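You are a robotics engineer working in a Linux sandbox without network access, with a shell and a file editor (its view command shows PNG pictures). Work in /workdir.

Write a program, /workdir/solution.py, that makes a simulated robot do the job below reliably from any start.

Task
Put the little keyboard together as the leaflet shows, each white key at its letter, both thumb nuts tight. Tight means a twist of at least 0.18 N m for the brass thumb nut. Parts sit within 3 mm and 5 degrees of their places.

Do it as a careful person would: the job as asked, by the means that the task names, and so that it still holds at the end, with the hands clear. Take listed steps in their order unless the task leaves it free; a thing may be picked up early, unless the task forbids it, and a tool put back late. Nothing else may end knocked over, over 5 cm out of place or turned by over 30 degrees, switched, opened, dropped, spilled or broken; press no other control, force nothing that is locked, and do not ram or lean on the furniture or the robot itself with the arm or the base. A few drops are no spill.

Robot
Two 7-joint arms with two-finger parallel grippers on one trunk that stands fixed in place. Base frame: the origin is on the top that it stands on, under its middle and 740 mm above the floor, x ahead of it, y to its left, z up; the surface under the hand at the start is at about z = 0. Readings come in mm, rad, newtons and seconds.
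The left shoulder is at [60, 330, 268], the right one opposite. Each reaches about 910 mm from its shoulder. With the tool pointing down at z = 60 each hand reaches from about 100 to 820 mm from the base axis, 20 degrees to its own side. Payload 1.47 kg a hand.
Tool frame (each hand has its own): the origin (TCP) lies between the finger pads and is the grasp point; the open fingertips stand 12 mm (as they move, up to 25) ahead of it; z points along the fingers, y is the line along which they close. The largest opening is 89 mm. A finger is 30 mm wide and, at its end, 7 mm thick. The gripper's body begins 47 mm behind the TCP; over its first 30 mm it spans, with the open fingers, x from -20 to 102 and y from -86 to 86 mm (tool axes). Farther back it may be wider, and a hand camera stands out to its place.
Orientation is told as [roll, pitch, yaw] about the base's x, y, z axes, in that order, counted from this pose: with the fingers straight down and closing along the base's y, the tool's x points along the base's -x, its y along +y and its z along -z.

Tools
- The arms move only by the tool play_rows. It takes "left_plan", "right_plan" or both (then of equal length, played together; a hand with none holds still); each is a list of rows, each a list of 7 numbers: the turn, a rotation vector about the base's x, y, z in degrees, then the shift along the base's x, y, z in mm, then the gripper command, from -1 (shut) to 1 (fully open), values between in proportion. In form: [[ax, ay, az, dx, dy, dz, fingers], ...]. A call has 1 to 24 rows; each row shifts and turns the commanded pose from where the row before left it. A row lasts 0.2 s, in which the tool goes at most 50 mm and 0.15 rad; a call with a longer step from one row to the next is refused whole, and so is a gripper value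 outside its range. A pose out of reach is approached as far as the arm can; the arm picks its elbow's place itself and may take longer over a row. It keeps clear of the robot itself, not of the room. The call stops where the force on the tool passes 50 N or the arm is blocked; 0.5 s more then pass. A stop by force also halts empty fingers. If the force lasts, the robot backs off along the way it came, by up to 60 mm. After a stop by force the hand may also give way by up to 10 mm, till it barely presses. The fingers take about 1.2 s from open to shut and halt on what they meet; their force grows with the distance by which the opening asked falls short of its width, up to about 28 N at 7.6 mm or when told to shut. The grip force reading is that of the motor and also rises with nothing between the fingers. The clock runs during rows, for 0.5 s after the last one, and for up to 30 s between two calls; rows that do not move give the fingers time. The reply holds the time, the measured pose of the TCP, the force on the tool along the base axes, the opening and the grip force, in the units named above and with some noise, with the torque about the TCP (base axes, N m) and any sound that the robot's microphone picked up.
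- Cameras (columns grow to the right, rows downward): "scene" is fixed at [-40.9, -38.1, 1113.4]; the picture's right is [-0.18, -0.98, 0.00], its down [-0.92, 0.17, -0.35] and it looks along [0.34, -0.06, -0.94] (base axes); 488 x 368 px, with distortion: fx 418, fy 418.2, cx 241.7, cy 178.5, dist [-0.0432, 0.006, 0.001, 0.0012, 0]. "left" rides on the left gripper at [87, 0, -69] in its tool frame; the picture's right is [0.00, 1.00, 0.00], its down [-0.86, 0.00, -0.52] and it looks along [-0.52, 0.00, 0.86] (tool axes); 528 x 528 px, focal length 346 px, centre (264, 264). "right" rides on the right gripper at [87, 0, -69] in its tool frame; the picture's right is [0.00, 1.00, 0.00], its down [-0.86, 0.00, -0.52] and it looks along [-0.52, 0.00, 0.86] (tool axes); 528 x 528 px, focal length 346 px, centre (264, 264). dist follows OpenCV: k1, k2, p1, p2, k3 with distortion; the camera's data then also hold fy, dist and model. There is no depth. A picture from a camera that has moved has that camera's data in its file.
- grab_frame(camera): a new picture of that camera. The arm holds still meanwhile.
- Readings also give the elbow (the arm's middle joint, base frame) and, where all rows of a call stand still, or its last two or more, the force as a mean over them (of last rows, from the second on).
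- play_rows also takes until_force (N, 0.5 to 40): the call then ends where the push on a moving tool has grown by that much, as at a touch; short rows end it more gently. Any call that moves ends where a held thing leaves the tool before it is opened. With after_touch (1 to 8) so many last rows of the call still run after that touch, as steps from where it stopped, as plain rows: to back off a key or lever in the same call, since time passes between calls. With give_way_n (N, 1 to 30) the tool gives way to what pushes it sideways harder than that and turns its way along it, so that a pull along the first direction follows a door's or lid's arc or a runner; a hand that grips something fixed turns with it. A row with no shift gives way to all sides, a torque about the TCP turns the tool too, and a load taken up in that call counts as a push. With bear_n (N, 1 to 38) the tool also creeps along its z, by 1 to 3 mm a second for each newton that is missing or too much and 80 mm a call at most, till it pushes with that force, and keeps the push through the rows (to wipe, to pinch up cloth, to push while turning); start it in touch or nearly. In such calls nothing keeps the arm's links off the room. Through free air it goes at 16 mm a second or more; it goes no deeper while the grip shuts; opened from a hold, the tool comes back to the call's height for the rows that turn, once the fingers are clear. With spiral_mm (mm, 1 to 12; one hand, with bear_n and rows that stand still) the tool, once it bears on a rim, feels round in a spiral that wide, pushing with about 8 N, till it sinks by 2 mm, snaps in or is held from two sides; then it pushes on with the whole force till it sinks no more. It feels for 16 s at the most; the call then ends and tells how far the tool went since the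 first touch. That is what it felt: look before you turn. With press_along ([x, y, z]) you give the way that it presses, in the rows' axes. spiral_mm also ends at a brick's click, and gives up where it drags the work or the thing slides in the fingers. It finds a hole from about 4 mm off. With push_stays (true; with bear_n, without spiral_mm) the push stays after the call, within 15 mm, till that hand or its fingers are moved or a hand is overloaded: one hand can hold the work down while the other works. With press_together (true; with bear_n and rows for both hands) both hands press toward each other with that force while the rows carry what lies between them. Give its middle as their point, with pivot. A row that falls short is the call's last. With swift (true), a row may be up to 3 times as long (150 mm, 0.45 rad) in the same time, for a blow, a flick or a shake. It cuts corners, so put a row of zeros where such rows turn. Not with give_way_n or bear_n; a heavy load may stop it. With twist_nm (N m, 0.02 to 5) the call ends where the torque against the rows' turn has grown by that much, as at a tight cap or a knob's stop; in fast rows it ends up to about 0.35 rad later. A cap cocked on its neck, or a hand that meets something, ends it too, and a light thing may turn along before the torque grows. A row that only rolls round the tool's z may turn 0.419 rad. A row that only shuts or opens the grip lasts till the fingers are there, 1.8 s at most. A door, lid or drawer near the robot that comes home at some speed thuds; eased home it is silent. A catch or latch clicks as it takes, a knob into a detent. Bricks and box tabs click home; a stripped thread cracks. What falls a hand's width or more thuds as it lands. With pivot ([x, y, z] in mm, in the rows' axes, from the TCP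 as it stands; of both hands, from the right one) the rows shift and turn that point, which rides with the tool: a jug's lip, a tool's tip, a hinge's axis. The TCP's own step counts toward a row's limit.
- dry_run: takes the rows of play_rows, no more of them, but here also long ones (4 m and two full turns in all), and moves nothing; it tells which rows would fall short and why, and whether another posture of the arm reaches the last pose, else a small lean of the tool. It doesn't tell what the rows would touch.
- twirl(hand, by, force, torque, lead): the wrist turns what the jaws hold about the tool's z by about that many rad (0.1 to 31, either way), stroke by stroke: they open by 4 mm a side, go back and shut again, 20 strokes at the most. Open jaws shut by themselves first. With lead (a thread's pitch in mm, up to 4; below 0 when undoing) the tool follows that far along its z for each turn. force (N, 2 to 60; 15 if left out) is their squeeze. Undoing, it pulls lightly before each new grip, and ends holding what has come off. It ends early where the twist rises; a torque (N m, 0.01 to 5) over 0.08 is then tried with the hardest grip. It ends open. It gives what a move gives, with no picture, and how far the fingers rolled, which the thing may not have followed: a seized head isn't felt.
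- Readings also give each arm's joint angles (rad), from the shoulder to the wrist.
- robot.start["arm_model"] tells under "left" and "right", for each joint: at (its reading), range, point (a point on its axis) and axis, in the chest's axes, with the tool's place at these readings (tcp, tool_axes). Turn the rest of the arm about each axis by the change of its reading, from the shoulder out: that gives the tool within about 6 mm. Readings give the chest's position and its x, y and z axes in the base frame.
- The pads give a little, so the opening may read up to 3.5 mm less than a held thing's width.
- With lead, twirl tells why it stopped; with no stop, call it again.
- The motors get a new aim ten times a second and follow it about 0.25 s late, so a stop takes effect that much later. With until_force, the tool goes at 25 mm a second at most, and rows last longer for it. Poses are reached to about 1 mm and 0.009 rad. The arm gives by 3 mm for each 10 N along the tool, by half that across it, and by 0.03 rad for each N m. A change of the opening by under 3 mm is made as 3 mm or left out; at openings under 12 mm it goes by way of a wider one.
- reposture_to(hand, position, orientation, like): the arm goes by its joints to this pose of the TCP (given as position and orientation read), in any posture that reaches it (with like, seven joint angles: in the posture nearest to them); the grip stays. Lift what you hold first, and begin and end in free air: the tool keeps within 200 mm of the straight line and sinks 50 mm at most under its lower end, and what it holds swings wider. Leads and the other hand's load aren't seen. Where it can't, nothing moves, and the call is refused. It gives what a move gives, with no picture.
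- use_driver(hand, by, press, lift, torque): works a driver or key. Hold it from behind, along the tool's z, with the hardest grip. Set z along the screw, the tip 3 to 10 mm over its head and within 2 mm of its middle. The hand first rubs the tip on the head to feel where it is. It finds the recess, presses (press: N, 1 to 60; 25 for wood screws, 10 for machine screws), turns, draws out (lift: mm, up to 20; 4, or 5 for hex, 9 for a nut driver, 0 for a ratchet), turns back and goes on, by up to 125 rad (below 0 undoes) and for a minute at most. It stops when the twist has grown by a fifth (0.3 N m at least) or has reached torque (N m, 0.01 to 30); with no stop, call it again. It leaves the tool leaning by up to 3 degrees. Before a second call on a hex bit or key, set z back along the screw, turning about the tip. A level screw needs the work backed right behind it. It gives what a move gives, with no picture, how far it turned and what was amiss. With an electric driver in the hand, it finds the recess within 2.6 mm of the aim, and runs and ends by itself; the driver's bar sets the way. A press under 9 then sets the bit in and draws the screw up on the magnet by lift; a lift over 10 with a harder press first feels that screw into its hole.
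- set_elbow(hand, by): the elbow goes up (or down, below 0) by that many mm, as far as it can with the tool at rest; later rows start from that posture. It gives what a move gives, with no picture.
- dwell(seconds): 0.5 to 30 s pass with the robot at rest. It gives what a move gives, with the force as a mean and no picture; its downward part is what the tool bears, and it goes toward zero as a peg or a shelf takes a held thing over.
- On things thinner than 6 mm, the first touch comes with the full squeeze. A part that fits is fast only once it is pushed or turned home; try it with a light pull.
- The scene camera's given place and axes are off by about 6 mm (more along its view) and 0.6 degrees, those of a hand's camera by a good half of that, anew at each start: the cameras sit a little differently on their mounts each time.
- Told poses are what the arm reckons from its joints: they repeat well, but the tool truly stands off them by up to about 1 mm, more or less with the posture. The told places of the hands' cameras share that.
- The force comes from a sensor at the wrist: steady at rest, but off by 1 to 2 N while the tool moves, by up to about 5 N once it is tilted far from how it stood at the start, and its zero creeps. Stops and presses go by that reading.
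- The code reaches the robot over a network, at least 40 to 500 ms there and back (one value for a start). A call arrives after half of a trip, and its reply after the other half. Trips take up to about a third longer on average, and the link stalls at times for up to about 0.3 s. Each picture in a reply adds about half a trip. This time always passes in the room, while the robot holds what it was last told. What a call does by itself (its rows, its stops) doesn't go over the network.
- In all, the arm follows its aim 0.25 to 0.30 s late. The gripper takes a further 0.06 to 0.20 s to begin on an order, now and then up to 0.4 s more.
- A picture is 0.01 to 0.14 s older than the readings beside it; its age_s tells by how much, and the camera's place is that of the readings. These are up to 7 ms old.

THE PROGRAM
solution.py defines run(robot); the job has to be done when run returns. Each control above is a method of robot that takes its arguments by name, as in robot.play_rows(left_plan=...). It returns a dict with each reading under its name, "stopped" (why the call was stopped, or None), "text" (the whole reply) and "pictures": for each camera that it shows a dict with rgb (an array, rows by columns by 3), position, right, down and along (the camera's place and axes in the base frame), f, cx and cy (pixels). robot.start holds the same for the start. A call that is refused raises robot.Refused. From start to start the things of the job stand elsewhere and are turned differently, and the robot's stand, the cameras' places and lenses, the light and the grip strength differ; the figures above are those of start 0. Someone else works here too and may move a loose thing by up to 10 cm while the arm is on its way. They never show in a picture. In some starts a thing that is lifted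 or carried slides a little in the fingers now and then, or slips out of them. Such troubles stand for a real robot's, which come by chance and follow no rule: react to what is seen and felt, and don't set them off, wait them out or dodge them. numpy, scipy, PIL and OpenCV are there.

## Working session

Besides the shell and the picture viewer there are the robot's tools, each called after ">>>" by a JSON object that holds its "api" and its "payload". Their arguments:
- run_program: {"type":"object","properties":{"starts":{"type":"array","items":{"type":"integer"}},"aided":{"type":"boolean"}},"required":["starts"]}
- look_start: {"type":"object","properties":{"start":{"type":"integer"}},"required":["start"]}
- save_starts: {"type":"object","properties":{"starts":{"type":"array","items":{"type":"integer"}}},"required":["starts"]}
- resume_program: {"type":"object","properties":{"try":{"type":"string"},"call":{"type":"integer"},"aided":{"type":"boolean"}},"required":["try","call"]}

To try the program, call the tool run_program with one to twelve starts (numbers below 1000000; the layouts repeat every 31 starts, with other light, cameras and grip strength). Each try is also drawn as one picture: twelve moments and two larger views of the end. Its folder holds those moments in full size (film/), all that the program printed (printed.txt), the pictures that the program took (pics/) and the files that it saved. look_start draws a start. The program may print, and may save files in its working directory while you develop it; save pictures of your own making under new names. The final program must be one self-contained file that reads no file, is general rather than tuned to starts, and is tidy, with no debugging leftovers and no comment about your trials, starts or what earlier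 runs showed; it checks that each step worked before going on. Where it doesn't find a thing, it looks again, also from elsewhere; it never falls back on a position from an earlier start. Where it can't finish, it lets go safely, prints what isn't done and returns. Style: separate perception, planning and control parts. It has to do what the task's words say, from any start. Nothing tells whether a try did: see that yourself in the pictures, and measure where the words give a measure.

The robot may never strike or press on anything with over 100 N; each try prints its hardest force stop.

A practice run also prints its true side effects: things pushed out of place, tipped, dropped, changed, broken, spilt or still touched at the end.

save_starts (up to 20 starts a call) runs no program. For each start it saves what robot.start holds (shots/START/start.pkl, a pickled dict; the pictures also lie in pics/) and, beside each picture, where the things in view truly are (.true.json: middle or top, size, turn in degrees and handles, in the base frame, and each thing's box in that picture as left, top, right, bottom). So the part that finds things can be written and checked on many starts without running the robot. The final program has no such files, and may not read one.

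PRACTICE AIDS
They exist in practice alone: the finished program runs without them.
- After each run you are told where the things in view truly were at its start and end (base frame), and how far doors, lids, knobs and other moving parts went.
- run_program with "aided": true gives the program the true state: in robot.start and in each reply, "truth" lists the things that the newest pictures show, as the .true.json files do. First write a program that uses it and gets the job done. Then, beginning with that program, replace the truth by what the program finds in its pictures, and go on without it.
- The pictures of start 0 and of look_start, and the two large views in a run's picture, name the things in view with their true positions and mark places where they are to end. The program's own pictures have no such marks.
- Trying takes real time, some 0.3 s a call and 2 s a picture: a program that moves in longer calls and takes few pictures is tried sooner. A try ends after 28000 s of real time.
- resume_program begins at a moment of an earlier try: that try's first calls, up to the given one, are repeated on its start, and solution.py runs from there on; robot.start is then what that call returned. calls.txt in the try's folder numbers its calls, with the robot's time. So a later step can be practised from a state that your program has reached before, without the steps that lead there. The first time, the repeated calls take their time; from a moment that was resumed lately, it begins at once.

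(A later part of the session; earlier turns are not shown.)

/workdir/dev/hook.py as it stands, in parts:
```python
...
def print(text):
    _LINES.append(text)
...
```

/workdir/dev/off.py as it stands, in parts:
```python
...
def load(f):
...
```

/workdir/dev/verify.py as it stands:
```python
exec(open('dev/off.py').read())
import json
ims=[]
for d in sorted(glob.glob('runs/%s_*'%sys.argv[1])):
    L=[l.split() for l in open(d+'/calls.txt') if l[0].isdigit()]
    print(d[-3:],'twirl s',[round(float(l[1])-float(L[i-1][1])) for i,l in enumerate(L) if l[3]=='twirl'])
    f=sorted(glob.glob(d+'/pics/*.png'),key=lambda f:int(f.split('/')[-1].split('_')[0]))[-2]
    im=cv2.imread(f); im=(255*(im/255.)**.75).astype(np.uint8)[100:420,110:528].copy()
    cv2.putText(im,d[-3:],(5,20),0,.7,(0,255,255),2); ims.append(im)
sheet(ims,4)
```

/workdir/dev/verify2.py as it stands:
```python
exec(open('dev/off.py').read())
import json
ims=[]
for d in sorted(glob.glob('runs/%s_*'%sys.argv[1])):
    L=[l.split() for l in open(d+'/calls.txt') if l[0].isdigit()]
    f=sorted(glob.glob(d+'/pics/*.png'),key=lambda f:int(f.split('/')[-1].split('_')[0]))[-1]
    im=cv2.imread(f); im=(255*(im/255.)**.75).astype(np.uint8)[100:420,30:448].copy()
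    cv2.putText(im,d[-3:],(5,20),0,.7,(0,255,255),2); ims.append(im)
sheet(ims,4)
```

>>> {"api": "save_starts", "payload": {"starts": [2080,2081,2082,2083,2084,2085,2086,2087,2088,2089,2090,2091,2092,2093,2094,2095,2096,2097,2098,2099]}}

```text
shots/2080: start.pkl, pics/000_scene.true.json, pics/000_right.true.json, pics/000_left.true.json
shots/2081: start.pkl, pics/000_scene.true.json, pics/000_right.true.json, pics/000_left.true.json
shots/2082: start.pkl, pics/000_scene.true.json, pics/000_right.true.json, pics/000_left.true.json
shots/2083: start.pkl, pics/000_scene.true.json, pics/000_right.true.json, pics/000_left.true.json
shots/2084: start.pkl, pics/000_scene.true.json, pics/000_right.true.json, pics/000_left.true.json
shots/2085: start.pkl, pics/000_scene.true.json, pics/000_right.true.json, pics/000_left.true.json
shots/2086: start.pkl, pics/000_scene.true.json, pics/000_right.true.json, pics/000_left.true.json
shots/2087: start.pkl, pics/000_scene.true.json, pics/000_right.true.json, pics/000_left.true.json
shots/2088: start.pkl, pics/000_scene.true.json, pics/000_right.true.json, pics/000_left.true.json
shots/2089: start.pkl, pics/000_scene.true.json, pics/000_right.true.json, pics/000_left.true.json
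shots/2090: start.pkl, pics/000_scene.true.json, pics/000_right.true.json, pics/000_left.true.json
shots/2091: start.pkl, pics/000_scene.true.json, pics/000_right.true.json, pics/000_left.true.json
shots/2092: start.pkl, pics/000_scene.true.json, pics/000_right.true.json, pics/000_left.true.json
shots/2093: start.pkl, pics/000_scene.true.json, pics/000_right.true.json, pics/000_left.true.json
shots/2094: start.pkl, pics/000_scene.true.json, pics/000_right.true.json, pics/000_left.true.json
shots/2095: start.pkl, pics/000_scene.true.json, pics/000_right.true.json, pics/000_left.true.json
shots/2096: start.pkl, pics/000_scene.true.json, pics/000_right.true.json, pics/000_left.true.json
shots/2097: start.pkl, pics/000_scene.true.json, pics/000_right.true.json, pics/000_left.true.json
shots/2098: start.pkl, pics/000_scene.true.json, pics/000_right.true.json, pics/000_left.true.json
shots/2099: start.pkl, pics/000_scene.true.json, pics/000_right.true.json, pics/000_left.true.json
```

>>> {"api": "save_starts", "payload": {"starts": [2100,2101,2102,2103,2104,2105,2106,2107,2108,2109,2110,2111,2112,2113,2114,2115,2116,2117,2118,2119]}}

```text
shots/2100: start.pkl, pics/000_scene.true.json, pics/000_right.true.json, pics/000_left.true.json
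shots/2101: start.pkl, pics/000_scene.true.json, pics/000_right.true.json, pics/000_left.true.json
shots/2102: start.pkl, pics/000_scene.true.json, pics/000_right.true.json, pics/000_left.true.json
shots/2103: start.pkl, pics/000_scene.true.json, pics/000_right.true.json, pics/000_left.true.json
shots/2104: start.pkl, pics/000_scene.true.json, pics/000_right.true.json, pics/000_left.true.json
shots/2105: start.pkl, pics/000_scene.true.json, pics/000_right.true.json, pics/000_left.true.json
shots/2106: start.pkl, pics/000_scene.true.json, pics/000_right.true.json, pics/000_left.true.json
shots/2107: start.pkl, pics/000_scene.true.json, pics/000_right.true.json, pics/000_left.true.json
shots/2108: start.pkl, pics/000_scene.true.json, pics/000_right.true.json, pics/000_left.true.json
shots/2109: start.pkl, pics/000_scene.true.json, pics/000_right.true.json, pics/000_left.true.json
shots/2110: start.pkl, pics/000_scene.true.json, pics/000_right.true.json, pics/000_left.true.json
shots/2111: start.pkl, pics/000_scene.true.json, pics/000_right.true.json, pics/000_left.true.json
shots/2112: start.pkl, pics/000_scene.true.json, pics/000_right.true.json, pics/000_left.true.json
shots/2113: start.pkl, pics/000_scene.true.json, pics/000_right.true.json, pics/000_left.true.json
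shots/2114: start.pkl, pics/000_scene.true.json, pics/000_right.true.json, pics/000_left.true.json
shots/2115: start.pkl, pics/000_scene.true.json, pics/000_right.true.json, pics/000_left.true.json
shots/2116: start.pkl, pics/000_scene.true.json, pics/000_right.true.json, pics/000_left.true.json
shots/2117: start.pkl, pics/000_scene.true.json, pics/000_right.true.json, pics/000_left.true.json
shots/2118: start.pkl, pics/000_scene.true.json, pics/000_right.true.json, pics/000_left.true.json
shots/2119: start.pkl, pics/000_scene.true.json, pics/000_right.true.json, pics/000_left.true.json
```

```bash
cd /workdir; cat > dev/t33.py <<'EOF'
# light statistics of the hand cameras' start pictures, sampled on the mat
import cv2,glob,json,numpy as np
def truth(L):
    T=json.load(open('/workdir/shots/%d/pics/000_scene.true.json'%L)); T=T if isinstance(T,list) else T.get('things',T)
    return [t for t in T if t['name']=='keyboard chassis'][0]['centre']
def stats(d,n):
    c=truth(n%31); out=[]
    P=np.array([(x+min(c[0],445)-445,c[1]+y,11.) for x in range(240,580,8) for y in range(-430,430,8) if abs(y)>190 or x<330 or x>555])
    for h in('left','right'):
        j=json.load(open(d+'/pics/000_%s.json'%h)); im=cv2.imread(d+'/pics/000_%s.png'%h)[...,::-1].astype(np.float32)
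        Q=(P-j['position'])@np.c_[j['right'],j['down'],j['along']]; p=np.round(263.5+j['f']*Q[:,:2]/np.maximum(Q[:,2:],1)).astype(int)
        p=p[((p>3)&(p<(524,500))).all(1)&((p[:,1]<330)|(abs(p[:,0]-264)<120))]
        if len(p)<60: out.append([np.nan]*6); continue
        m=np.median(im[p[:,1],p[:,0]],0); g=im.mean(2)
        noise=np.median(np.abs(g-cv2.GaussianBlur(g,(0,0),1.5))[p[:,1],p[:,0]])/m.mean()*100
        gr=lambda s:np.percentile(np.hypot(*np.gradient(cv2.GaussianBlur(g,(0,0),s))),99)
        out.append([*np.log((m[::2]+8)/(m[1]+8)),m.mean(),noise,gr(.4)/gr(2),(im.min(2)>240).mean()*100])
    return out
old={int(d.split('start')[-1]):d for d in glob.glob('/workdir/runs/0*') if d.split('/')[-1][:3] in('013','016','022','028','029')}
A=np.array([stats(d,n) for n,d in old.items() if n!=255]); N=list(range(2000,2120)); B=np.array([stats('/workdir/shots/%d'%n,n) for n in N])
for k,name in enumerate(['R/G','B/G','light','noise','sharp','clip']):
    lo,hi=np.fmin(*B[:,:,k].T),np.fmax(*B[:,:,k].T)
    print(name,'tried %.2f..%.2f'%(np.nanmin(A[...,k]),np.nanmax(A[...,k])),'| low',[(N[i],round(float(lo[i]),2)) for i in np.argsort(lo)[:3]],'| high',[(N[i],round(float(hi[i]),2)) for i in np.argsort(-hi)[:3]])
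EOF
python3 dev/t33.py
```

```text
R/G tried -0.30..-0.08 | low [(2100, -0.34), (2044, -0.31), (2027, -0.31)] | high [(2071, -0.05), (2110, -0.1), (2068, -0.1)]
B/G tried -0.32..-0.03 | low [(2015, -0.3), (2105, -0.28), (2082, -0.28)] | high [(2100, -0.03), (2008, -0.06), (2092, -0.07)]
light tried 37.00..94.33 | low [(2116, 34.0), (2113, 41.83), (2051, 42.0)] | high [(2072, 91.33), (2061, 91.0), (2107, 84.0)]
noise tried 0.92..3.99 | low [(2005, 0.81), (2016, 0.82), (2072, 0.83)] | high [(2053, 3.74), (2111, 3.65), (2074, 3.55)]
sharp tried 1.77..3.46 | low [(2034, 1.75), (2081, 1.77), (2056, 1.8)] | high [(2043, 3.73), (2104, 3.58), (2050, 3.47)]
clip tried 0.00..4.54 | low [(2003, 0.0), (2002, 0.0), (2007, 0.0)] | high [(2000, 4.68), (2065, 2.45), (2025, 2.05)]
```

```bash
cd /workdir; cmp solution.py dev/final_030.py && echo "final_030 in place"
```

```text
final_030 in place
```

>>> {"api": "run_program", "payload": {"starts": [255,2100,2071,2015,2116,2113,2072,2053,2034,2081,2043,2000]}}

```text
start 255: the program ran to its end; ended at 1238 s after 540 calls; force stops 0; side effects: none; picture: runs/036_start255/film.png
truly, at the start (base frame, mm): keyboard chassis middle [445.0, 150.0, 40.0], turned -90.0 degrees; low c white key middle [501.0, 489.0, 20.0], turned -88.0 degrees; d white key middle [321.0, 433.0, 20.0], turned -92.0 degrees; e white key middle [501.0, 377.0, 20.0], turned -89.0 degrees; f white key middle [339.0, 581.0, 20.0], turned 38.0 degrees; g white key middle [321.0, 377.0, 20.0], turned -88.0 degrees; a white key middle [515.0, 448.0, 20.0], turned 92.0 degrees; b white key middle [321.0, 489.0, 20.0], turned -89.0 degrees; high c white key middle [520.0, 539.0, 20.0], turned 91.0 degrees; black key middle [493.0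, -65.0, 26.0], turned -88.0 degrees; black key middle [493.0, -110.0, 26.0], turned -91.0 degrees; black key middle [493.0, -155.0, 26.0], turned -89.0 degrees; black key middle [493.0, -200.0, 26.0], turned -92.0 degrees; black key middle [546.0, -300.0, 26.0], turned 120.0 degrees; pitch wheel middle [324.0, -160.0, 36.0], turned 66.0 degrees; modulation wheel middle [370.0, -75.0, 36.0], turned -90.0 degrees
truly, at the end (base frame, mm): keyboard chassis middle [445.0, 150.0, 40.0], turned -90.0 degrees; low c white key middle [447.0, 198.0, 38.0], turned -91.0 degrees; d white key middle [448.0, 175.0, 38.0], turned -91.0 degrees; e white key middle [448.0, 151.0, 38.0], turned -91.0 degrees; f white key middle [447.0, 128.0, 38.0], turned -90.0 degrees; g white key middle [448.0, 104.0, 38.0], turned -90.0 degrees; a white key middle [447.0, 81.0, 38.0], turned -91.0 degrees; b white key middle [447.0, 57.0, 38.0], turned -91.0 degrees; high c white key middle [447.0, 34.0, 38.0], turned -90.0 degrees; black key middle [471.0, 160.0, 44.0], turned -91.0 degrees; black key middle [471.0, 188.0, 44.0], turned -91.0 degrees; black key middle [471.0, 93.0, 44.0], turned -91.0 degrees; black key middle [471.0, 119.0, 44.0], turned -90.0 degrees; black key middle [471.0, 65.0, 44.0], turned -90.0 degrees; pitch wheel middle [405.0, 280.0, 53.0], turned 90.0 degrees; modulation wheel middle [405.0, 245.0, 53.0], turned -90.0 degrees
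The keyboard is put together.

start 2100: the program ran to its end; ended at 1231 s after 625 calls; force stops 0; side effects: none; picture: runs/036_start2100/film.png
truly, at the start (base frame, mm): keyboard chassis middle [445.0, -150.0, 40.0], turned -90.0 degrees; low c white key middle [427.0, 211.0, 20.0], turned -82.0 degrees; d white key middle [321.0, 133.0, 20.0], turned -92.0 degrees; e white key middle [501.0, 77.0, 20.0], turned -89.0 degrees; f white key middle [297.0, 267.0, 20.0], turned -92.0 degrees; g white key middle [321.0, 77.0, 20.0], turned -88.0 degrees; a white key middle [534.0, 143.0, 20.0], turned -83.0 degrees; b white key middle [243.0, 199.0, 20.0], turned 86.0 degrees; high c white key middle [473.0, 324.0, 14.0], turned -45.0 degrees; black key middle [493.0, -365.0, 26.0], turned -88.0 degrees; black key middle [488.0, -397.0, 26.0], turned 85.0 degrees; black key middle [478.0, -476.0, 26.0], turned 58.0 degrees; black key middle [593.0, -531.0, 26.0], turned -152.0 degrees; black key middle [465.0, -550.0, 26.0], turned -65.0 degrees; pitch wheel middle [233.0, -437.0, 36.0], turned 20.0 degrees; modulation wheel middle [344.0, -577.0, 36.0], turned 0.0 degrees
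truly, at the end (base frame, mm): keyboard chassis middle [445.0, -150.0, 40.0], turned -90.0 degrees; low c white key middle [447.0, -102.0, 38.0], turned -90.0 degrees; d white key middle [448.0, -125.0, 38.0], turned -90.0 degrees; e white key middle [448.0, -149.0, 38.0], turned -90.0 degrees; f white key middle [447.0, -172.0, 38.0], turned -90.0 degrees; g white key middle [448.0, -196.0, 38.0], turned -90.0 degrees; a white key middle [447.0, -220.0, 38.0], turned -90.0 degrees; b white key middle [447.0, -243.0, 38.0], turned -90.0 degrees; high c white key middle [447.0, -267.0, 38.0], turned -90.0 degrees; black key middle [471.0, -181.0, 44.0], turned -90.0 degrees; black key middle [471.0, -139.0, 44.0], turned -90.0 degrees; black key middle [472.0, -207.0, 44.0], turned -90.0 degrees; black key middle [471.0, -234.0, 44.0], turned -90.0 degrees; black key middle [472.0, -112.0, 44.0], turned -90.0 degrees; pitch wheel middle [405.0, -19.0, 53.0], turned 90.0 degrees; modulation wheel middle [406.0, -55.0, 53.0], turned 90.0 degrees
white key C': it left the fingers
The keyboard is put together.

start 2071: the program ran to its end; ended at 1552 s after 817 calls; force stops 0; side effects: none; picture: runs/036_start2071/film.png
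truly, at the start (base frame, mm): keyboard chassis middle [480.0, -157.0, 40.0], turned 85.0 degrees; low c white key middle [501.0, 189.0, 20.0], turned -88.0 degrees; d white key middle [321.0, 133.0, 20.0], turned -92.0 degrees; e white key middle [501.0, 77.0, 20.0], turned -89.0 degrees; f white key middle [332.0, 289.0, 20.0], turned 117.0 degrees; g white key middle [321.0, 77.0, 20.0], turned -88.0 degrees; a white key middle [501.0, 133.0, 20.0], turned -92.0 degrees; b white key middle [321.0, 189.0, 20.0], turned -89.0 degrees; high c white key middle [492.0, 294.0, 20.0], turned -151.0 degrees; black key middle [493.0, -365.0, 26.0], turned -88.0 degrees; black key middle [493.0, -410.0, 26.0], turned -91.0 degrees; black key middle [493.0, -455.0, 26.0], turned -89.0 degrees; black key middle [493.0, -500.0, 26.0], turned -92.0 degrees; black key middle [546.0, -532.0, 26.0], turned -87.0 degrees; pitch wheel middle [362.0, -595.0, 36.0], turned -94.0 degrees; modulation wheel middle [280.0, -550.0, 36.0], turned -173.0 degrees
truly, at the end (base frame, mm): keyboard chassis middle [479.0, -157.0, 40.0], turned 86.0 degrees; low c white key middle [473.0, -206.0, 38.0], turned 86.0 degrees; d white key middle [474.0, -182.0, 38.0], turned 86.0 degrees; e white key middle [477.0, -159.0, 38.0], turned 86.0 degrees; f white key middle [479.0, -135.0, 38.0], turned 85.0 degrees; g white key middle [480.0, -112.0, 38.0], turned 86.0 degrees; a white key middle [482.0, -88.0, 38.0], turned 85.0 degrees; b white key middle [484.0, -65.0, 38.0], turned 85.0 degrees; high c white key middle [486.0, -41.0, 38.0], turned 85.0 degrees; black key middle [449.0, -195.0, 44.0], turned 85.0 degrees; black key middle [452.0, -166.0, 44.0], turned 86.0 degrees; black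 key middle [458.0, -98.0, 44.0], turned 85.0 degrees; black key middle [459.0, -71.0, 44.0], turned 85.0 degrees; black key middle [456.0, -125.0, 44.0], turned 86.0 degrees; pitch wheel middle [509.0, -292.0, 53.0], turned -95.0 degrees; modulation wheel middle [512.0, -257.0, 53.0], turned -94.0 degrees
white key B: it is no longer where it was
black key 1: it is nowhere to be seen
black key 1: it is nowhere to be seen
black key 1: it is nowhere to be seen
black key 1: it is nowhere to be seen
black key 1: it is nowhere to be seen
black key 1: it is nowhere to be seen
black key 3: it is nowhere to be seen
black key 3: it is nowhere to be seen
black key 3: it is nowhere to be seen
black key 3: it is nowhere to be seen
black key 3: it is nowhere to be seen
black key 3: it is nowhere to be seen
The keyboard is put together.

start 2015: the program ran to its end; ended at 1207 s after 516 calls; force stops 0; side effects: none; picture: runs/036_start2015/film.png
truly, at the start (base frame, mm): keyboard chassis middle [445.0, -150.0, 40.0], turned -90.0 degrees; low c white key middle [501.0, 189.0, 20.0], turned -88.0 degrees; d white key middle [321.0, 133.0, 20.0], turned -92.0 degrees; e white key middle [501.0, 77.0, 20.0], turned -89.0 degrees; f white key middle [321.0, 245.0, 20.0], turned -91.0 degrees; g white key middle [321.0, 77.0, 20.0], turned -88.0 degrees; a white key middle [501.0, 133.0, 20.0], turned -92.0 degrees; b white key middle [321.0, 189.0, 20.0], turned -89.0 degrees; high c white key middle [512.0, 307.0, 19.0], turned -6.0 degrees; black key middle [493.0, -365.0, 26.0], turned -88.0 degrees; black key middle [493.0, -410.0, 26.0], turned -91.0 degrees; black key middle [560.0, -455.0, 26.0], turned -101.0 degrees; black key middle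 [493.0, -500.0, 26.0], turned -92.0 degrees; black key middle [544.0, -582.0, 26.0], turned -124.0 degrees; modulation wheel middle [299.0, -493.0, 36.0], turned 105.0 degrees; hinge cover middle [195.0, 48.0, 9.0], turned -97.0 degrees
truly, at the end (base frame, mm): keyboard chassis middle [445.0, -150.0, 40.0], turned -90.0 degrees; low c white key middle [447.0, -102.0, 38.0], turned -90.0 degrees; d white key middle [447.0, -125.0, 38.0], turned -90.0 degrees; e white key middle [447.0, -149.0, 38.0], turned -90.0 degrees; f white key middle [447.0, -172.0, 38.0], turned -90.0 degrees; g white key middle [447.0, -196.0, 38.0], turned -90.0 degrees; a white key middle [447.0, -220.0, 38.0], turned -90.0 degrees; b white key middle [447.0, -243.0, 38.0], turned -90.0 degrees; high c white key middle [446.0, -266.0, 38.0], turned -90.0 degrees; black key middle [472.0, -139.0, 44.0], turned -90.0 degrees; black key middle [472.0, -207.0, 44.0], turned -90.0 degrees; black key middle [471.0, -111.0, 44.0], turned -90.0 degrees; black key middle [471.0, -181.0, 44.0], turned -90.0 degrees; black key middle [471.0, -234.0, 44.0], turned -90.0 degrees; pitch wheel middle [405.0, -18.0, 53.0], turned 90.0 degrees; modulation wheel middle [406.0, -55.0, 53.0], turned 90.0 degrees
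The keyboard is put together.

start 2116: the program ran to its end; ended at 1139 s after 549 calls; force stops 0; side effects: none; picture: runs/036_start2116/film.png
truly, at the start (base frame, mm): keyboard chassis middle [445.0, 50.0, 40.0], turned -90.0 degrees; low c white key middle [501.0, 389.0, 20.0], turned -88.0 degrees; d white key middle [321.0, 333.0, 20.0], turned -92.0 degrees; e white key middle [501.0, 277.0, 20.0], turned -89.0 degrees; f white key middle [254.0, 488.0, 21.0], turned -133.0 degrees; g white key middle [321.0, 277.0, 20.0], turned -88.0 degrees; a white key middle [501.0, 333.0, 20.0], turned -92.0 degrees; b white key middle [321.0, 389.0, 20.0], turned -89.0 degrees; high c white key middle [441.0, 492.0, 20.0], turned 16.0 degrees; black key middle [523.0, -170.0, 26.0], turned -85.0 degrees; black key middle [493.0, -210.0, 26.0], turned -91.0 degrees; black key middle [472.0, -265.0, 26.0], turned -87.0 degrees; black key middle [493.0, -300.0, 26.0], turned -92.0 degrees; black key middle [539.0, -376.0, 26.0], turned 21.0 degrees; pitch wheel middle [300.0, -312.0, 36.0], turned -168.0 degrees; modulation wheel middle [206.0, -106.0, 25.0], turned -177.0 degrees
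truly, at the end (base frame, mm): keyboard chassis middle [445.0, 49.0, 40.0], turned -90.0 degrees; low c white key middle [448.0, 98.0, 38.0], turned -90.0 degrees; d white key middle [448.0, 74.0, 38.0], turned -91.0 degrees; e white key middle [448.0, 51.0, 38.0], turned -91.0 degrees; f white key middle [448.0, 27.0, 38.0], turned -91.0 degrees; g white key middle [448.0, 4.0, 38.0], turned -90.0 degrees; a white key middle [448.0, -20.0, 38.0], turned -90.0 degrees; b white key middle [448.0, -43.0, 38.0], turned -90.0 degrees; high c white key middle [448.0, -67.0, 38.0], turned -90.0 degrees; black key middle [472.0, -9.0, 44.0], turned -90.0 degrees; black key middle [472.0, 19.0, 44.0], turned -91.0 degrees; black key middle [472.0, 60.0, 44.0], turned -90.0 degrees; black key middle [472.0, -35.0, 44.0], turned -90.0 degrees; black key middle [472.0, 88.0, 44.0], turned -90.0 degrees; pitch wheel middle [406.0, 181.0, 53.0], turned -90.0 degrees; modulation wheel middle [405.0, 145.0, 53.0], turned 90.0 degrees
thumb nut 2: it left the fingers
The keyboard is put together.

start 2113: the program ran to its end; ended at 1243 s after 613 calls; force stops 0; side effects: none; picture: runs/036_start2113/film.png
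truly, at the start (base frame, mm): keyboard chassis middle [445.0, -250.0, 40.0], turned -90.0 degrees; low c white key middle [500.0, 89.0, 20.0], turned -88.0 degrees; d white key middle [320.0, 33.0, 20.0], turned -92.0 degrees; e white key middle [500.0, -23.0, 20.0], turned -89.0 degrees; f white key middle [320.0, 145.0, 20.0], turned -91.0 degrees; g white key middle [320.0, -23.0, 20.0], turned -88.0 degrees; a white key middle [519.0, 33.0, 20.0], turned -91.0 degrees; b white key middle [320.0, 89.0, 20.0], turned -89.0 degrees; high c white key middle [451.0, 195.0, 20.0], turned 86.0 degrees; black key middle [493.0, -465.0, 26.0], turned -88.0 degrees; black key middle [493.0, -510.0, 26.0], turned -91.0 degrees; black key middle [613.0, -559.0, 12.0], turned 0.0 degrees; black key middle [493.0, -600.0, 26.0], turned -92.0 degrees; black key middle [533.0, -686.0, 26.0], turned -122.0 degrees; pitch wheel middle [197.0, -426.0, 25.0], turned 149.0 degrees; modulation wheel middle [371.0, -511.0, 36.0], turned -79.0 degrees
truly, at the end (base frame, mm): keyboard chassis middle [445.0, -250.0, 40.0], turned -90.0 degrees; low c white key middle [447.0, -201.0, 38.0], turned -90.0 degrees; d white key middle [448.0, -226.0, 38.0], turned -90.0 degrees; e white key middle [448.0, -249.0, 38.0], turned -90.0 degrees; f white key middle [447.0, -272.0, 38.0], turned -90.0 degrees; g white key middle [448.0, -295.0, 38.0], turned -90.0 degrees; a white key middle [447.0, -319.0, 38.0], turned -90.0 degrees; b white key middle [448.0, -343.0, 38.0], turned -90.0 degrees; high c white key middle [447.0, -366.0, 38.0], turned -90.0 degrees; black key middle [472.0, -281.0, 44.0], turned -90.0 degrees; black key middle [471.0, -307.0, 44.0], turned -90.0 degrees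; black key middle [470.0, -334.0, 44.0], turned -90.0 degrees; black key middle [471.0, -239.0, 44.0], turned -90.0 degrees; black key middle [472.0, -212.0, 44.0], turned -90.0 degrees; pitch wheel middle [406.0, -120.0, 53.0], turned -90.0 degrees; modulation wheel middle [405.0, -155.0, 53.0], turned -90.0 degrees
The keyboard is put together.

start 2072: the program ran to its end; ended at 1213 s after 531 calls; force stops 0; side effects: none; picture: runs/036_start2072/film.png
truly, at the start (base frame, mm): keyboard chassis middle [445.0, 150.0, 40.0], turned -90.0 degrees; low c white key middle [501.0, 489.0, 20.0], turned -88.0 degrees; d white key middle [321.0, 433.0, 20.0], turned -92.0 degrees; e white key middle [501.0, 377.0, 20.0], turned -89.0 degrees; f white key middle [321.0, 545.0, 20.0], turned -91.0 degrees; g white key middle [321.0, 377.0, 20.0], turned -88.0 degrees; a white key middle [501.0, 433.0, 20.0], turned -92.0 degrees; b white key middle [321.0, 489.0, 20.0], turned -89.0 degrees; high c white key middle [513.0, 608.0, 18.0], turned 117.0 degrees; black key middle [493.0, -65.0, 26.0], turned -88.0 degrees; black key middle [493.0, -110.0, 26.0], turned -91.0 degrees; black key middle [493.0, -155.0, 26.0], turned -89.0 degrees; black key middle [493.0, -200.0, 26.0], turned -92.0 degrees; black key middle [423.0, -286.0, 26.0], turned 69.0 degrees; pitch wheel middle [313.0, -278.0, 36.0], turned 51.0 degrees; modulation wheel middle [270.0, -59.0, 36.0], turned -105.0 degrees
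truly, at the end (base frame, mm): keyboard chassis middle [445.0, 149.0, 40.0], turned -90.0 degrees; low c white key middle [448.0, 198.0, 38.0], turned -90.0 degrees; d white key middle [447.0, 174.0, 38.0], turned -90.0 degrees; e white key middle [447.0, 151.0, 38.0], turned -90.0 degrees; f white key middle [447.0, 128.0, 38.0], turned -90.0 degrees; g white key middle [448.0, 104.0, 38.0], turned -90.0 degrees; a white key middle [447.0, 80.0, 38.0], turned -90.0 degrees; b white key middle [447.0, 57.0, 38.0], turned -90.0 degrees; high c white key middle [448.0, 33.0, 38.0], turned -90.0 degrees; black key middle [472.0, 65.0, 44.0], turned -91.0 degrees; black key middle [471.0, 92.0, 44.0], turned -90.0 degrees; black key middle [471.0, 118.0, 44.0], turned -90.0 degrees; black key middle [472.0, 160.0, 44.0], turned -90.0 degrees; black key middle [471.0, 188.0, 44.0], turned -90.0 degrees; pitch wheel middle [406.0, 281.0, 53.0], turned 90.0 degrees; modulation wheel middle [406.0, 245.0, 53.0], turned -90.0 degrees
white key D: it is no longer where it was
The keyboard is put together.

start 2053: the program ran to its end; ended at 1121 s after 579 calls; force stops 0; side effects: none; picture: runs/036_start2053/film.png
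truly, at the start (base frame, mm): keyboard chassis middle [445.0, 150.0, 40.0], turned -90.0 degrees; low c white key middle [501.0, 489.0, 20.0], turned -88.0 degrees; d white key middle [321.0, 433.0, 20.0], turned -92.0 degrees; e white key middle [501.0, 377.0, 20.0], turned -89.0 degrees; f white key middle [339.0, 581.0, 20.0], turned 38.0 degrees; g white key middle [321.0, 377.0, 20.0], turned -88.0 degrees; a white key middle [515.0, 448.0, 20.0], turned 92.0 degrees; b white key middle [321.0, 489.0, 20.0], turned -89.0 degrees; high c white key middle [520.0, 539.0, 20.0], turned 91.0 degrees; black key middle [493.0, -65.0, 26.0], turned -88.0 degrees; black key middle [493.0, -110.0, 26.0], turned -91.0 degrees; black key middle [493.0, -155.0, 26.0], turned -89.0 degrees; black key middle [493.0, -200.0, 26.0], turned -92.0 degrees; black key middle [546.0, -300.0, 26.0], turned 120.0 degrees; pitch wheel middle [324.0, -160.0, 36.0], turned 66.0 degrees; modulation wheel middle [370.0, -75.0, 36.0], turned -90.0 degrees
truly, at the end (base frame, mm): keyboard chassis middle [445.0, 150.0, 40.0], turned -90.0 degrees; low c white key middle [448.0, 198.0, 38.0], turned -90.0 degrees; d white key middle [448.0, 175.0, 38.0], turned -90.0 degrees; e white key middle [448.0, 151.0, 38.0], turned -90.0 degrees; f white key middle [448.0, 128.0, 38.0], turned -90.0 degrees; g white key middle [448.0, 104.0, 38.0], turned -90.0 degrees; a white key middle [448.0, 81.0, 38.0], turned -90.0 degrees; b white key middle [447.0, 57.0, 38.0], turned -90.0 degrees; high c white key middle [447.0, 33.0, 38.0], turned -90.0 degrees; black key middle [472.0, 66.0, 44.0], turned -90.0 degrees; black key middle [472.0, 93.0, 44.0], turned -90.0 degrees; black key middle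 [471.0, 120.0, 44.0], turned -90.0 degrees; black key middle [472.0, 160.0, 44.0], turned -90.0 degrees; black key middle [472.0, 189.0, 44.0], turned -90.0 degrees; pitch wheel middle [406.0, 281.0, 53.0], turned 90.0 degrees; modulation wheel middle [406.0, 246.0, 53.0], turned -90.0 degrees
white key D: it is no longer where it was
The keyboard is put together.

start 2034: the program ran to its end; ended at 1142 s after 566 calls; force stops 0; side effects: none; picture: runs/036_start2034/film.png
truly, at the start (base frame, mm): keyboard chassis middle [445.0, 150.0, 40.0], turned -90.0 degrees; low c white key middle [491.0, 503.0, 20.0], turned -77.0 degrees; d white key middle [320.0, 433.0, 20.0], turned -92.0 degrees; e white key middle [500.0, 377.0, 20.0], turned -89.0 degrees; f white key middle [320.0, 545.0, 20.0], turned -91.0 degrees; g white key middle [320.0, 377.0, 20.0], turned -88.0 degrees; a white key middle [500.0, 433.0, 20.0], turned -92.0 degrees; b white key middle [301.0, 496.0, 20.0], turned 89.0 degrees; high c white key middle [484.0, 604.0, 19.0], turned 115.0 degrees; black key middle [493.0, -65.0, 26.0], turned -88.0 degrees; black key middle [493.0, -110.0, 26.0], turned -91.0 degrees; black key middle [511.0, -162.0, 26.0], turned 77.0 degrees; black key middle [493.0, -200.0, 26.0], turned -92.0 degrees; black key middle [509.0, -256.0, 26.0], turned 54.0 degrees; pitch wheel middle [333.0, -215.0, 36.0], turned -15.0 degrees; modulation wheel middle [322.0, -282.0, 36.0], turned -84.0 degrees
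truly, at the end (base frame, mm): keyboard chassis middle [445.0, 150.0, 40.0], turned -90.0 degrees; low c white key middle [448.0, 199.0, 38.0], turned -90.0 degrees; d white key middle [448.0, 175.0, 38.0], turned -90.0 degrees; e white key middle [449.0, 152.0, 38.0], turned -90.0 degrees; f white key middle [448.0, 128.0, 38.0], turned -90.0 degrees; g white key middle [448.0, 105.0, 38.0], turned -90.0 degrees; a white key middle [448.0, 81.0, 38.0], turned -90.0 degrees; b white key middle [449.0, 57.0, 38.0], turned -90.0 degrees; high c white key middle [448.0, 33.0, 38.0], turned -90.0 degrees; black key middle [472.0, 161.0, 44.0], turned -90.0 degrees; black key middle [472.0, 66.0, 44.0], turned -90.0 degrees; black key middle [471.0, 93.0, 44.0], turned -90.0 degrees; black key middle [472.0, 120.0, 44.0], turned -90.0 degrees; black key middle [472.0, 189.0, 44.0], turned -91.0 degrees; pitch wheel middle [405.0, 282.0, 53.0], turned -90.0 degrees; modulation wheel middle [406.0, 245.0, 53.0], turned -90.0 degrees
white key B: it is no longer where it was
The keyboard is put together.

start 2081: the program ran to its end; ended at 1176 s after 593 calls; force stops 0; side effects: none; picture: runs/036_start2081/film.png
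truly, at the start (base frame, mm): keyboard chassis middle [445.0, 150.0, 40.0], turned -90.0 degrees; low c white key middle [501.0, 489.0, 20.0], turned -88.0 degrees; d white key middle [326.0, 442.0, 20.0], turned -91.0 degrees; e white key middle [501.0, 377.0, 20.0], turned -89.0 degrees; f white key middle [328.0, 583.0, 20.0], turned -83.0 degrees; g white key middle [321.0, 377.0, 20.0], turned -88.0 degrees; a white key middle [501.0, 433.0, 20.0], turned -92.0 degrees; b white key middle [294.0, 527.0, 20.0], turned -97.0 degrees; high c white key middle [494.0, 604.0, 20.0], turned -132.0 degrees; black key middle [493.0, -65.0, 26.0], turned -88.0 degrees; black key middle [493.0, -110.0, 26.0], turned -91.0 degrees; black key middle [623.0, -152.0, 10.0], turned -6.0 degrees; black key middle [502.0, -193.0, 26.0], turned 130.0 degrees; black key middle [570.0, -277.0, 26.0], turned 94.0 degrees; pitch wheel middle [343.0, -284.0, 36.0], turned 123.0 degrees; modulation wheel middle [216.0, -165.0, 15.0], turned 12.0 degrees
truly, at the end (base frame, mm): keyboard chassis middle [445.0, 150.0, 40.0], turned -90.0 degrees; low c white key middle [447.0, 198.0, 38.0], turned -90.0 degrees; d white key middle [447.0, 175.0, 38.0], turned -90.0 degrees; e white key middle [447.0, 152.0, 38.0], turned -90.0 degrees; f white key middle [447.0, 128.0, 38.0], turned -90.0 degrees; g white key middle [447.0, 105.0, 38.0], turned -90.0 degrees; a white key middle [447.0, 81.0, 38.0], turned -90.0 degrees; b white key middle [448.0, 57.0, 38.0], turned -90.0 degrees; high c white key middle [447.0, 33.0, 38.0], turned -90.0 degrees; black key middle [471.0, 119.0, 44.0], turned -90.0 degrees; black key middle [471.0, 92.0, 44.0], turned -90.0 degrees; black key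 middle [470.0, 66.0, 44.0], turned -90.0 degrees; black key middle [472.0, 161.0, 44.0], turned -90.0 degrees; black key middle [471.0, 189.0, 44.0], turned -90.0 degrees; pitch wheel middle [405.0, 282.0, 53.0], turned 90.0 degrees; modulation wheel middle [405.0, 245.0, 53.0], turned -90.0 degrees
The keyboard is put together.

start 2043: the program ran to its end; ended at 1280 s after 564 calls; force stops 0; side effects: none; picture: runs/036_start2043/film.png
truly, at the start (base frame, mm): keyboard chassis middle [445.0, 200.0, 40.0], turned -90.0 degrees; low c white key middle [501.0, 539.0, 20.0], turned -88.0 degrees; d white key middle [333.0, 490.0, 20.0], turned 96.0 degrees; e white key middle [501.0, 427.0, 20.0], turned -89.0 degrees; f white key middle [357.0, 642.0, 20.0], turned 83.0 degrees; g white key middle [321.0, 427.0, 20.0], turned -88.0 degrees; a white key middle [501.0, 483.0, 20.0], turned -92.0 degrees; b white key middle [321.0, 539.0, 20.0], turned -89.0 degrees; high c white key middle [521.0, 636.0, 20.0], turned 48.0 degrees; black key middle [493.0, -15.0, 26.0], turned -88.0 degrees; black key middle [543.0, -53.0, 26.0], turned 78.0 degrees; black key middle [493.0, -105.0, 26.0], turned -89.0 degrees; black key middle [493.0, -150.0, 26.0], turned -92.0 degrees; black key middle [475.0, -255.0, 26.0], turned -142.0 degrees; pitch wheel middle [404.0, -160.0, 36.0], turned 180.0 degrees; modulation wheel middle [301.0, -200.0, 36.0], turned 122.0 degrees
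truly, at the end (base frame, mm): keyboard chassis middle [446.0, 200.0, 40.0], turned -90.0 degrees; low c white key middle [448.0, 248.0, 38.0], turned -90.0 degrees; d white key middle [449.0, 225.0, 38.0], turned -90.0 degrees; e white key middle [447.0, 201.0, 38.0], turned -90.0 degrees; f white key middle [448.0, 178.0, 38.0], turned -90.0 degrees; g white key middle [449.0, 154.0, 38.0], turned -90.0 degrees; a white key middle [448.0, 130.0, 38.0], turned -90.0 degrees; b white key middle [448.0, 107.0, 38.0], turned -90.0 degrees; high c white key middle [449.0, 83.0, 38.0], turned -90.0 degrees; black key middle [472.0, 143.0, 44.0], turned -90.0 degrees; black key middle [472.0, 115.0, 44.0], turned -90.0 degrees; black key middle [472.0, 210.0, 44.0], turned -90.0 degrees; black key middle [471.0, 169.0, 44.0], turned -90.0 degrees; black key middle [472.0, 239.0, 44.0], turned -90.0 degrees; pitch wheel middle [406.0, 331.0, 53.0], turned 90.0 degrees; modulation wheel middle [406.0, 295.0, 53.0], turned 90.0 degrees
hinge cover: it is no longer where it was
The keyboard is put together.

start 2000: the program ran to its end; ended at 1224 s after 523 calls; force stops 0; side effects: none; picture: runs/036_start2000/film.png
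truly, at the start (base frame, mm): keyboard chassis middle [445.0, 100.0, 40.0], turned -90.0 degrees; low c white key middle [501.0, 439.0, 20.0], turned -88.0 degrees; d white key middle [321.0, 383.0, 20.0], turned -92.0 degrees; e white key middle [501.0, 327.0, 20.0], turned -89.0 degrees; f white key middle [375.0, 540.0, 20.0], turned 20.0 degrees; g white key middle [321.0, 327.0, 20.0], turned -88.0 degrees; a white key middle [501.0, 383.0, 20.0], turned -92.0 degrees; b white key middle [321.0, 439.0, 20.0], turned -89.0 degrees; high c white key middle [507.0, 536.0, 20.0], turned 45.0 degrees; black key middle [504.0, -109.0, 26.0], turned 80.0 degrees; black key middle [493.0, -160.0, 26.0], turned -91.0 degrees; black key middle [493.0, -205.0, 26.0], turned -89.0 degrees; black key middle [571.0, -256.0, 26.0], turned 105.0 degrees; black key middle [560.0, -349.0, 26.0], turned -158.0 degrees; pitch wheel middle [190.0, -60.0, 25.0], turned 107.0 degrees; modulation wheel middle [317.0, -305.0, 36.0], turned 107.0 degrees
truly, at the end (base frame, mm): keyboard chassis middle [446.0, 100.0, 40.0], turned -90.0 degrees; low c white key middle [448.0, 149.0, 38.0], turned -90.0 degrees; d white key middle [448.0, 125.0, 38.0], turned -90.0 degrees; e white key middle [448.0, 101.0, 38.0], turned -90.0 degrees; f white key middle [449.0, 78.0, 38.0], turned -90.0 degrees; g white key middle [448.0, 54.0, 38.0], turned -90.0 degrees; a white key middle [447.0, 30.0, 38.0], turned -90.0 degrees; b white key middle [448.0, 7.0, 38.0], turned -90.0 degrees; high c white key middle [448.0, -16.0, 38.0], turned -90.0 degrees; black key middle [471.0, 69.0, 44.0], turned -90.0 degrees; black key middle [471.0, 42.0, 44.0], turned -90.0 degrees; black key middle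 [473.0, 110.0, 44.0], turned -90.0 degrees; black key middle [472.0, 139.0, 44.0], turned -90.0 degrees; black key middle [471.0, 16.0, 44.0], turned -90.0 degrees; pitch wheel middle [406.0, 232.0, 53.0], turned 90.0 degrees; modulation wheel middle [407.0, 195.0, 53.0], turned 90.0 degrees
The keyboard is put together.
```

```bash
cd /workdir; python3 dev/verify.py 036; cp v/a.png v/b.png; python3 dev/verify2.py 036; python3 -c "
import cv2,numpy as np
cv2.imwrite('v/a.png',cv2.resize(np.vstack([cv2.imread('v/b.png'),cv2.imread('v/a.png')]),None,fx=.7,fy=.7,interpolation=cv2.INTER_AREA))"
python3 - <<'EOF'
import json,glob
F=sorted(glob.glob('runs/036_start2071/pics/*t.json'),key=lambda f:int(f.split('/')[-1].split('_')[0]))
print(len(F)); print(' '.join('%d%s(%d,%d,%d)'%(i,f.split('_')[-1][0],*json.load(open(f))['position']) for i,f in enumerate(F) if 16<=i<330 and (i<24 or i%4==0)))
EOF
```

```text
000 twirl s [64, 62, 38, 14, 64, 62, 34, 12]
015 twirl s [65, 62, 27, 12, 64, 62, 35, 27]
034 twirl s [65, 62, 25, 12, 65, 62, 25, 12]
043 twirl s [64, 62, 34, 12, 64, 62, 37, 59]
053 twirl s [64, 61, 25, 12, 64, 61, 25, 12]
071 twirl s [66, 62, 34, 12, 66, 62, 25, 12]
072 twirl s [65, 64, 26, 25, 65, 62, 36, 13]
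081 twirl s [64, 62, 25, 12, 64, 62, 33, 12]
100 twirl s [65, 62, 27, 12, 65, 62, 35, 16]
113 twirl s [65, 62, 34, 12, 65, 62, 35, 24]
116 twirl s [65, 62, 35, 12, 66, 63, 25, 13]
255 twirl s [65, 63, 25, 12, 64, 63, 34, 12]
300
16l(514,-70,204) 17l(562,109,235) 18l(598,221,234) 19l(597,194,144) 20l(373,-201,200) 21l(374,-200,161) 22l(374,-200,131) 23l(373,-200,194) 24l(349,38,234) 28l(387,-174,162) 32l(601,88,234) 36l(391,-146,128) 40l(258,245,147) 44l(392,-133,194) 48l(394,-106,201) 52l(552,45,234) 56l(397,-79,161) 60l(418,205,234) 64l(369,119,420) 68l(495,142,144) 72l(398,-50,194) 76l(400,-34,204) 80r(597,-619,233) 84r(600,-616,234) 88r(600,-616,234) 92r(600,-619,234) 96r(600,-617,234) 100r(600,-616,235) 104r(598,-621,234) 108r(599,-619,234) 112r(600,-618,234) 116r(598,-621,234) 120r(470,-227,300) 124r(368,-80,420) 128l(369,300,420) 132r(579,-309,234) 136r(580,-310,234) 140r(578,-311,234) 144r(579,-310,234) 148r(579,-311,234) 152r(579,-310,234) 156r(578,-311,234) 160r(375,-189,142) 164r(566,-408,159) 168r(377,-158,194) 172r(644,-508,234) 176r(644,-507,234) 180r(645,-508,234) 184r(644,-508,234) 188r(645,-508,234) 192r(645,-507,234) 196r(644,-508,234) 200r(644,-507,235) 204r(645,-508,234) 208r(645,-508,234) 212l(369,241,420) 216r(369,-560,420) 220r(555,-534,234) 224r(556,-533,234) 228r(556,-532,234) 232r(555,-534,234) 236r(556,-533,234) 240r(631,-526,156) 244r(371,-118,193) 248r(383,-90,213) 252r(570,-431,234) 256r(568,-500,158) 260r(385,-65,194) 264r(594,-295,229) 268r(292,-648,234) 272r(598,-263,200) 276r(484,-87,300) 280r(424,44,203) 284r(350,-412,234) 288r(482,-186,178) 292r(400,-434,234) 296r(469,60,164)
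```

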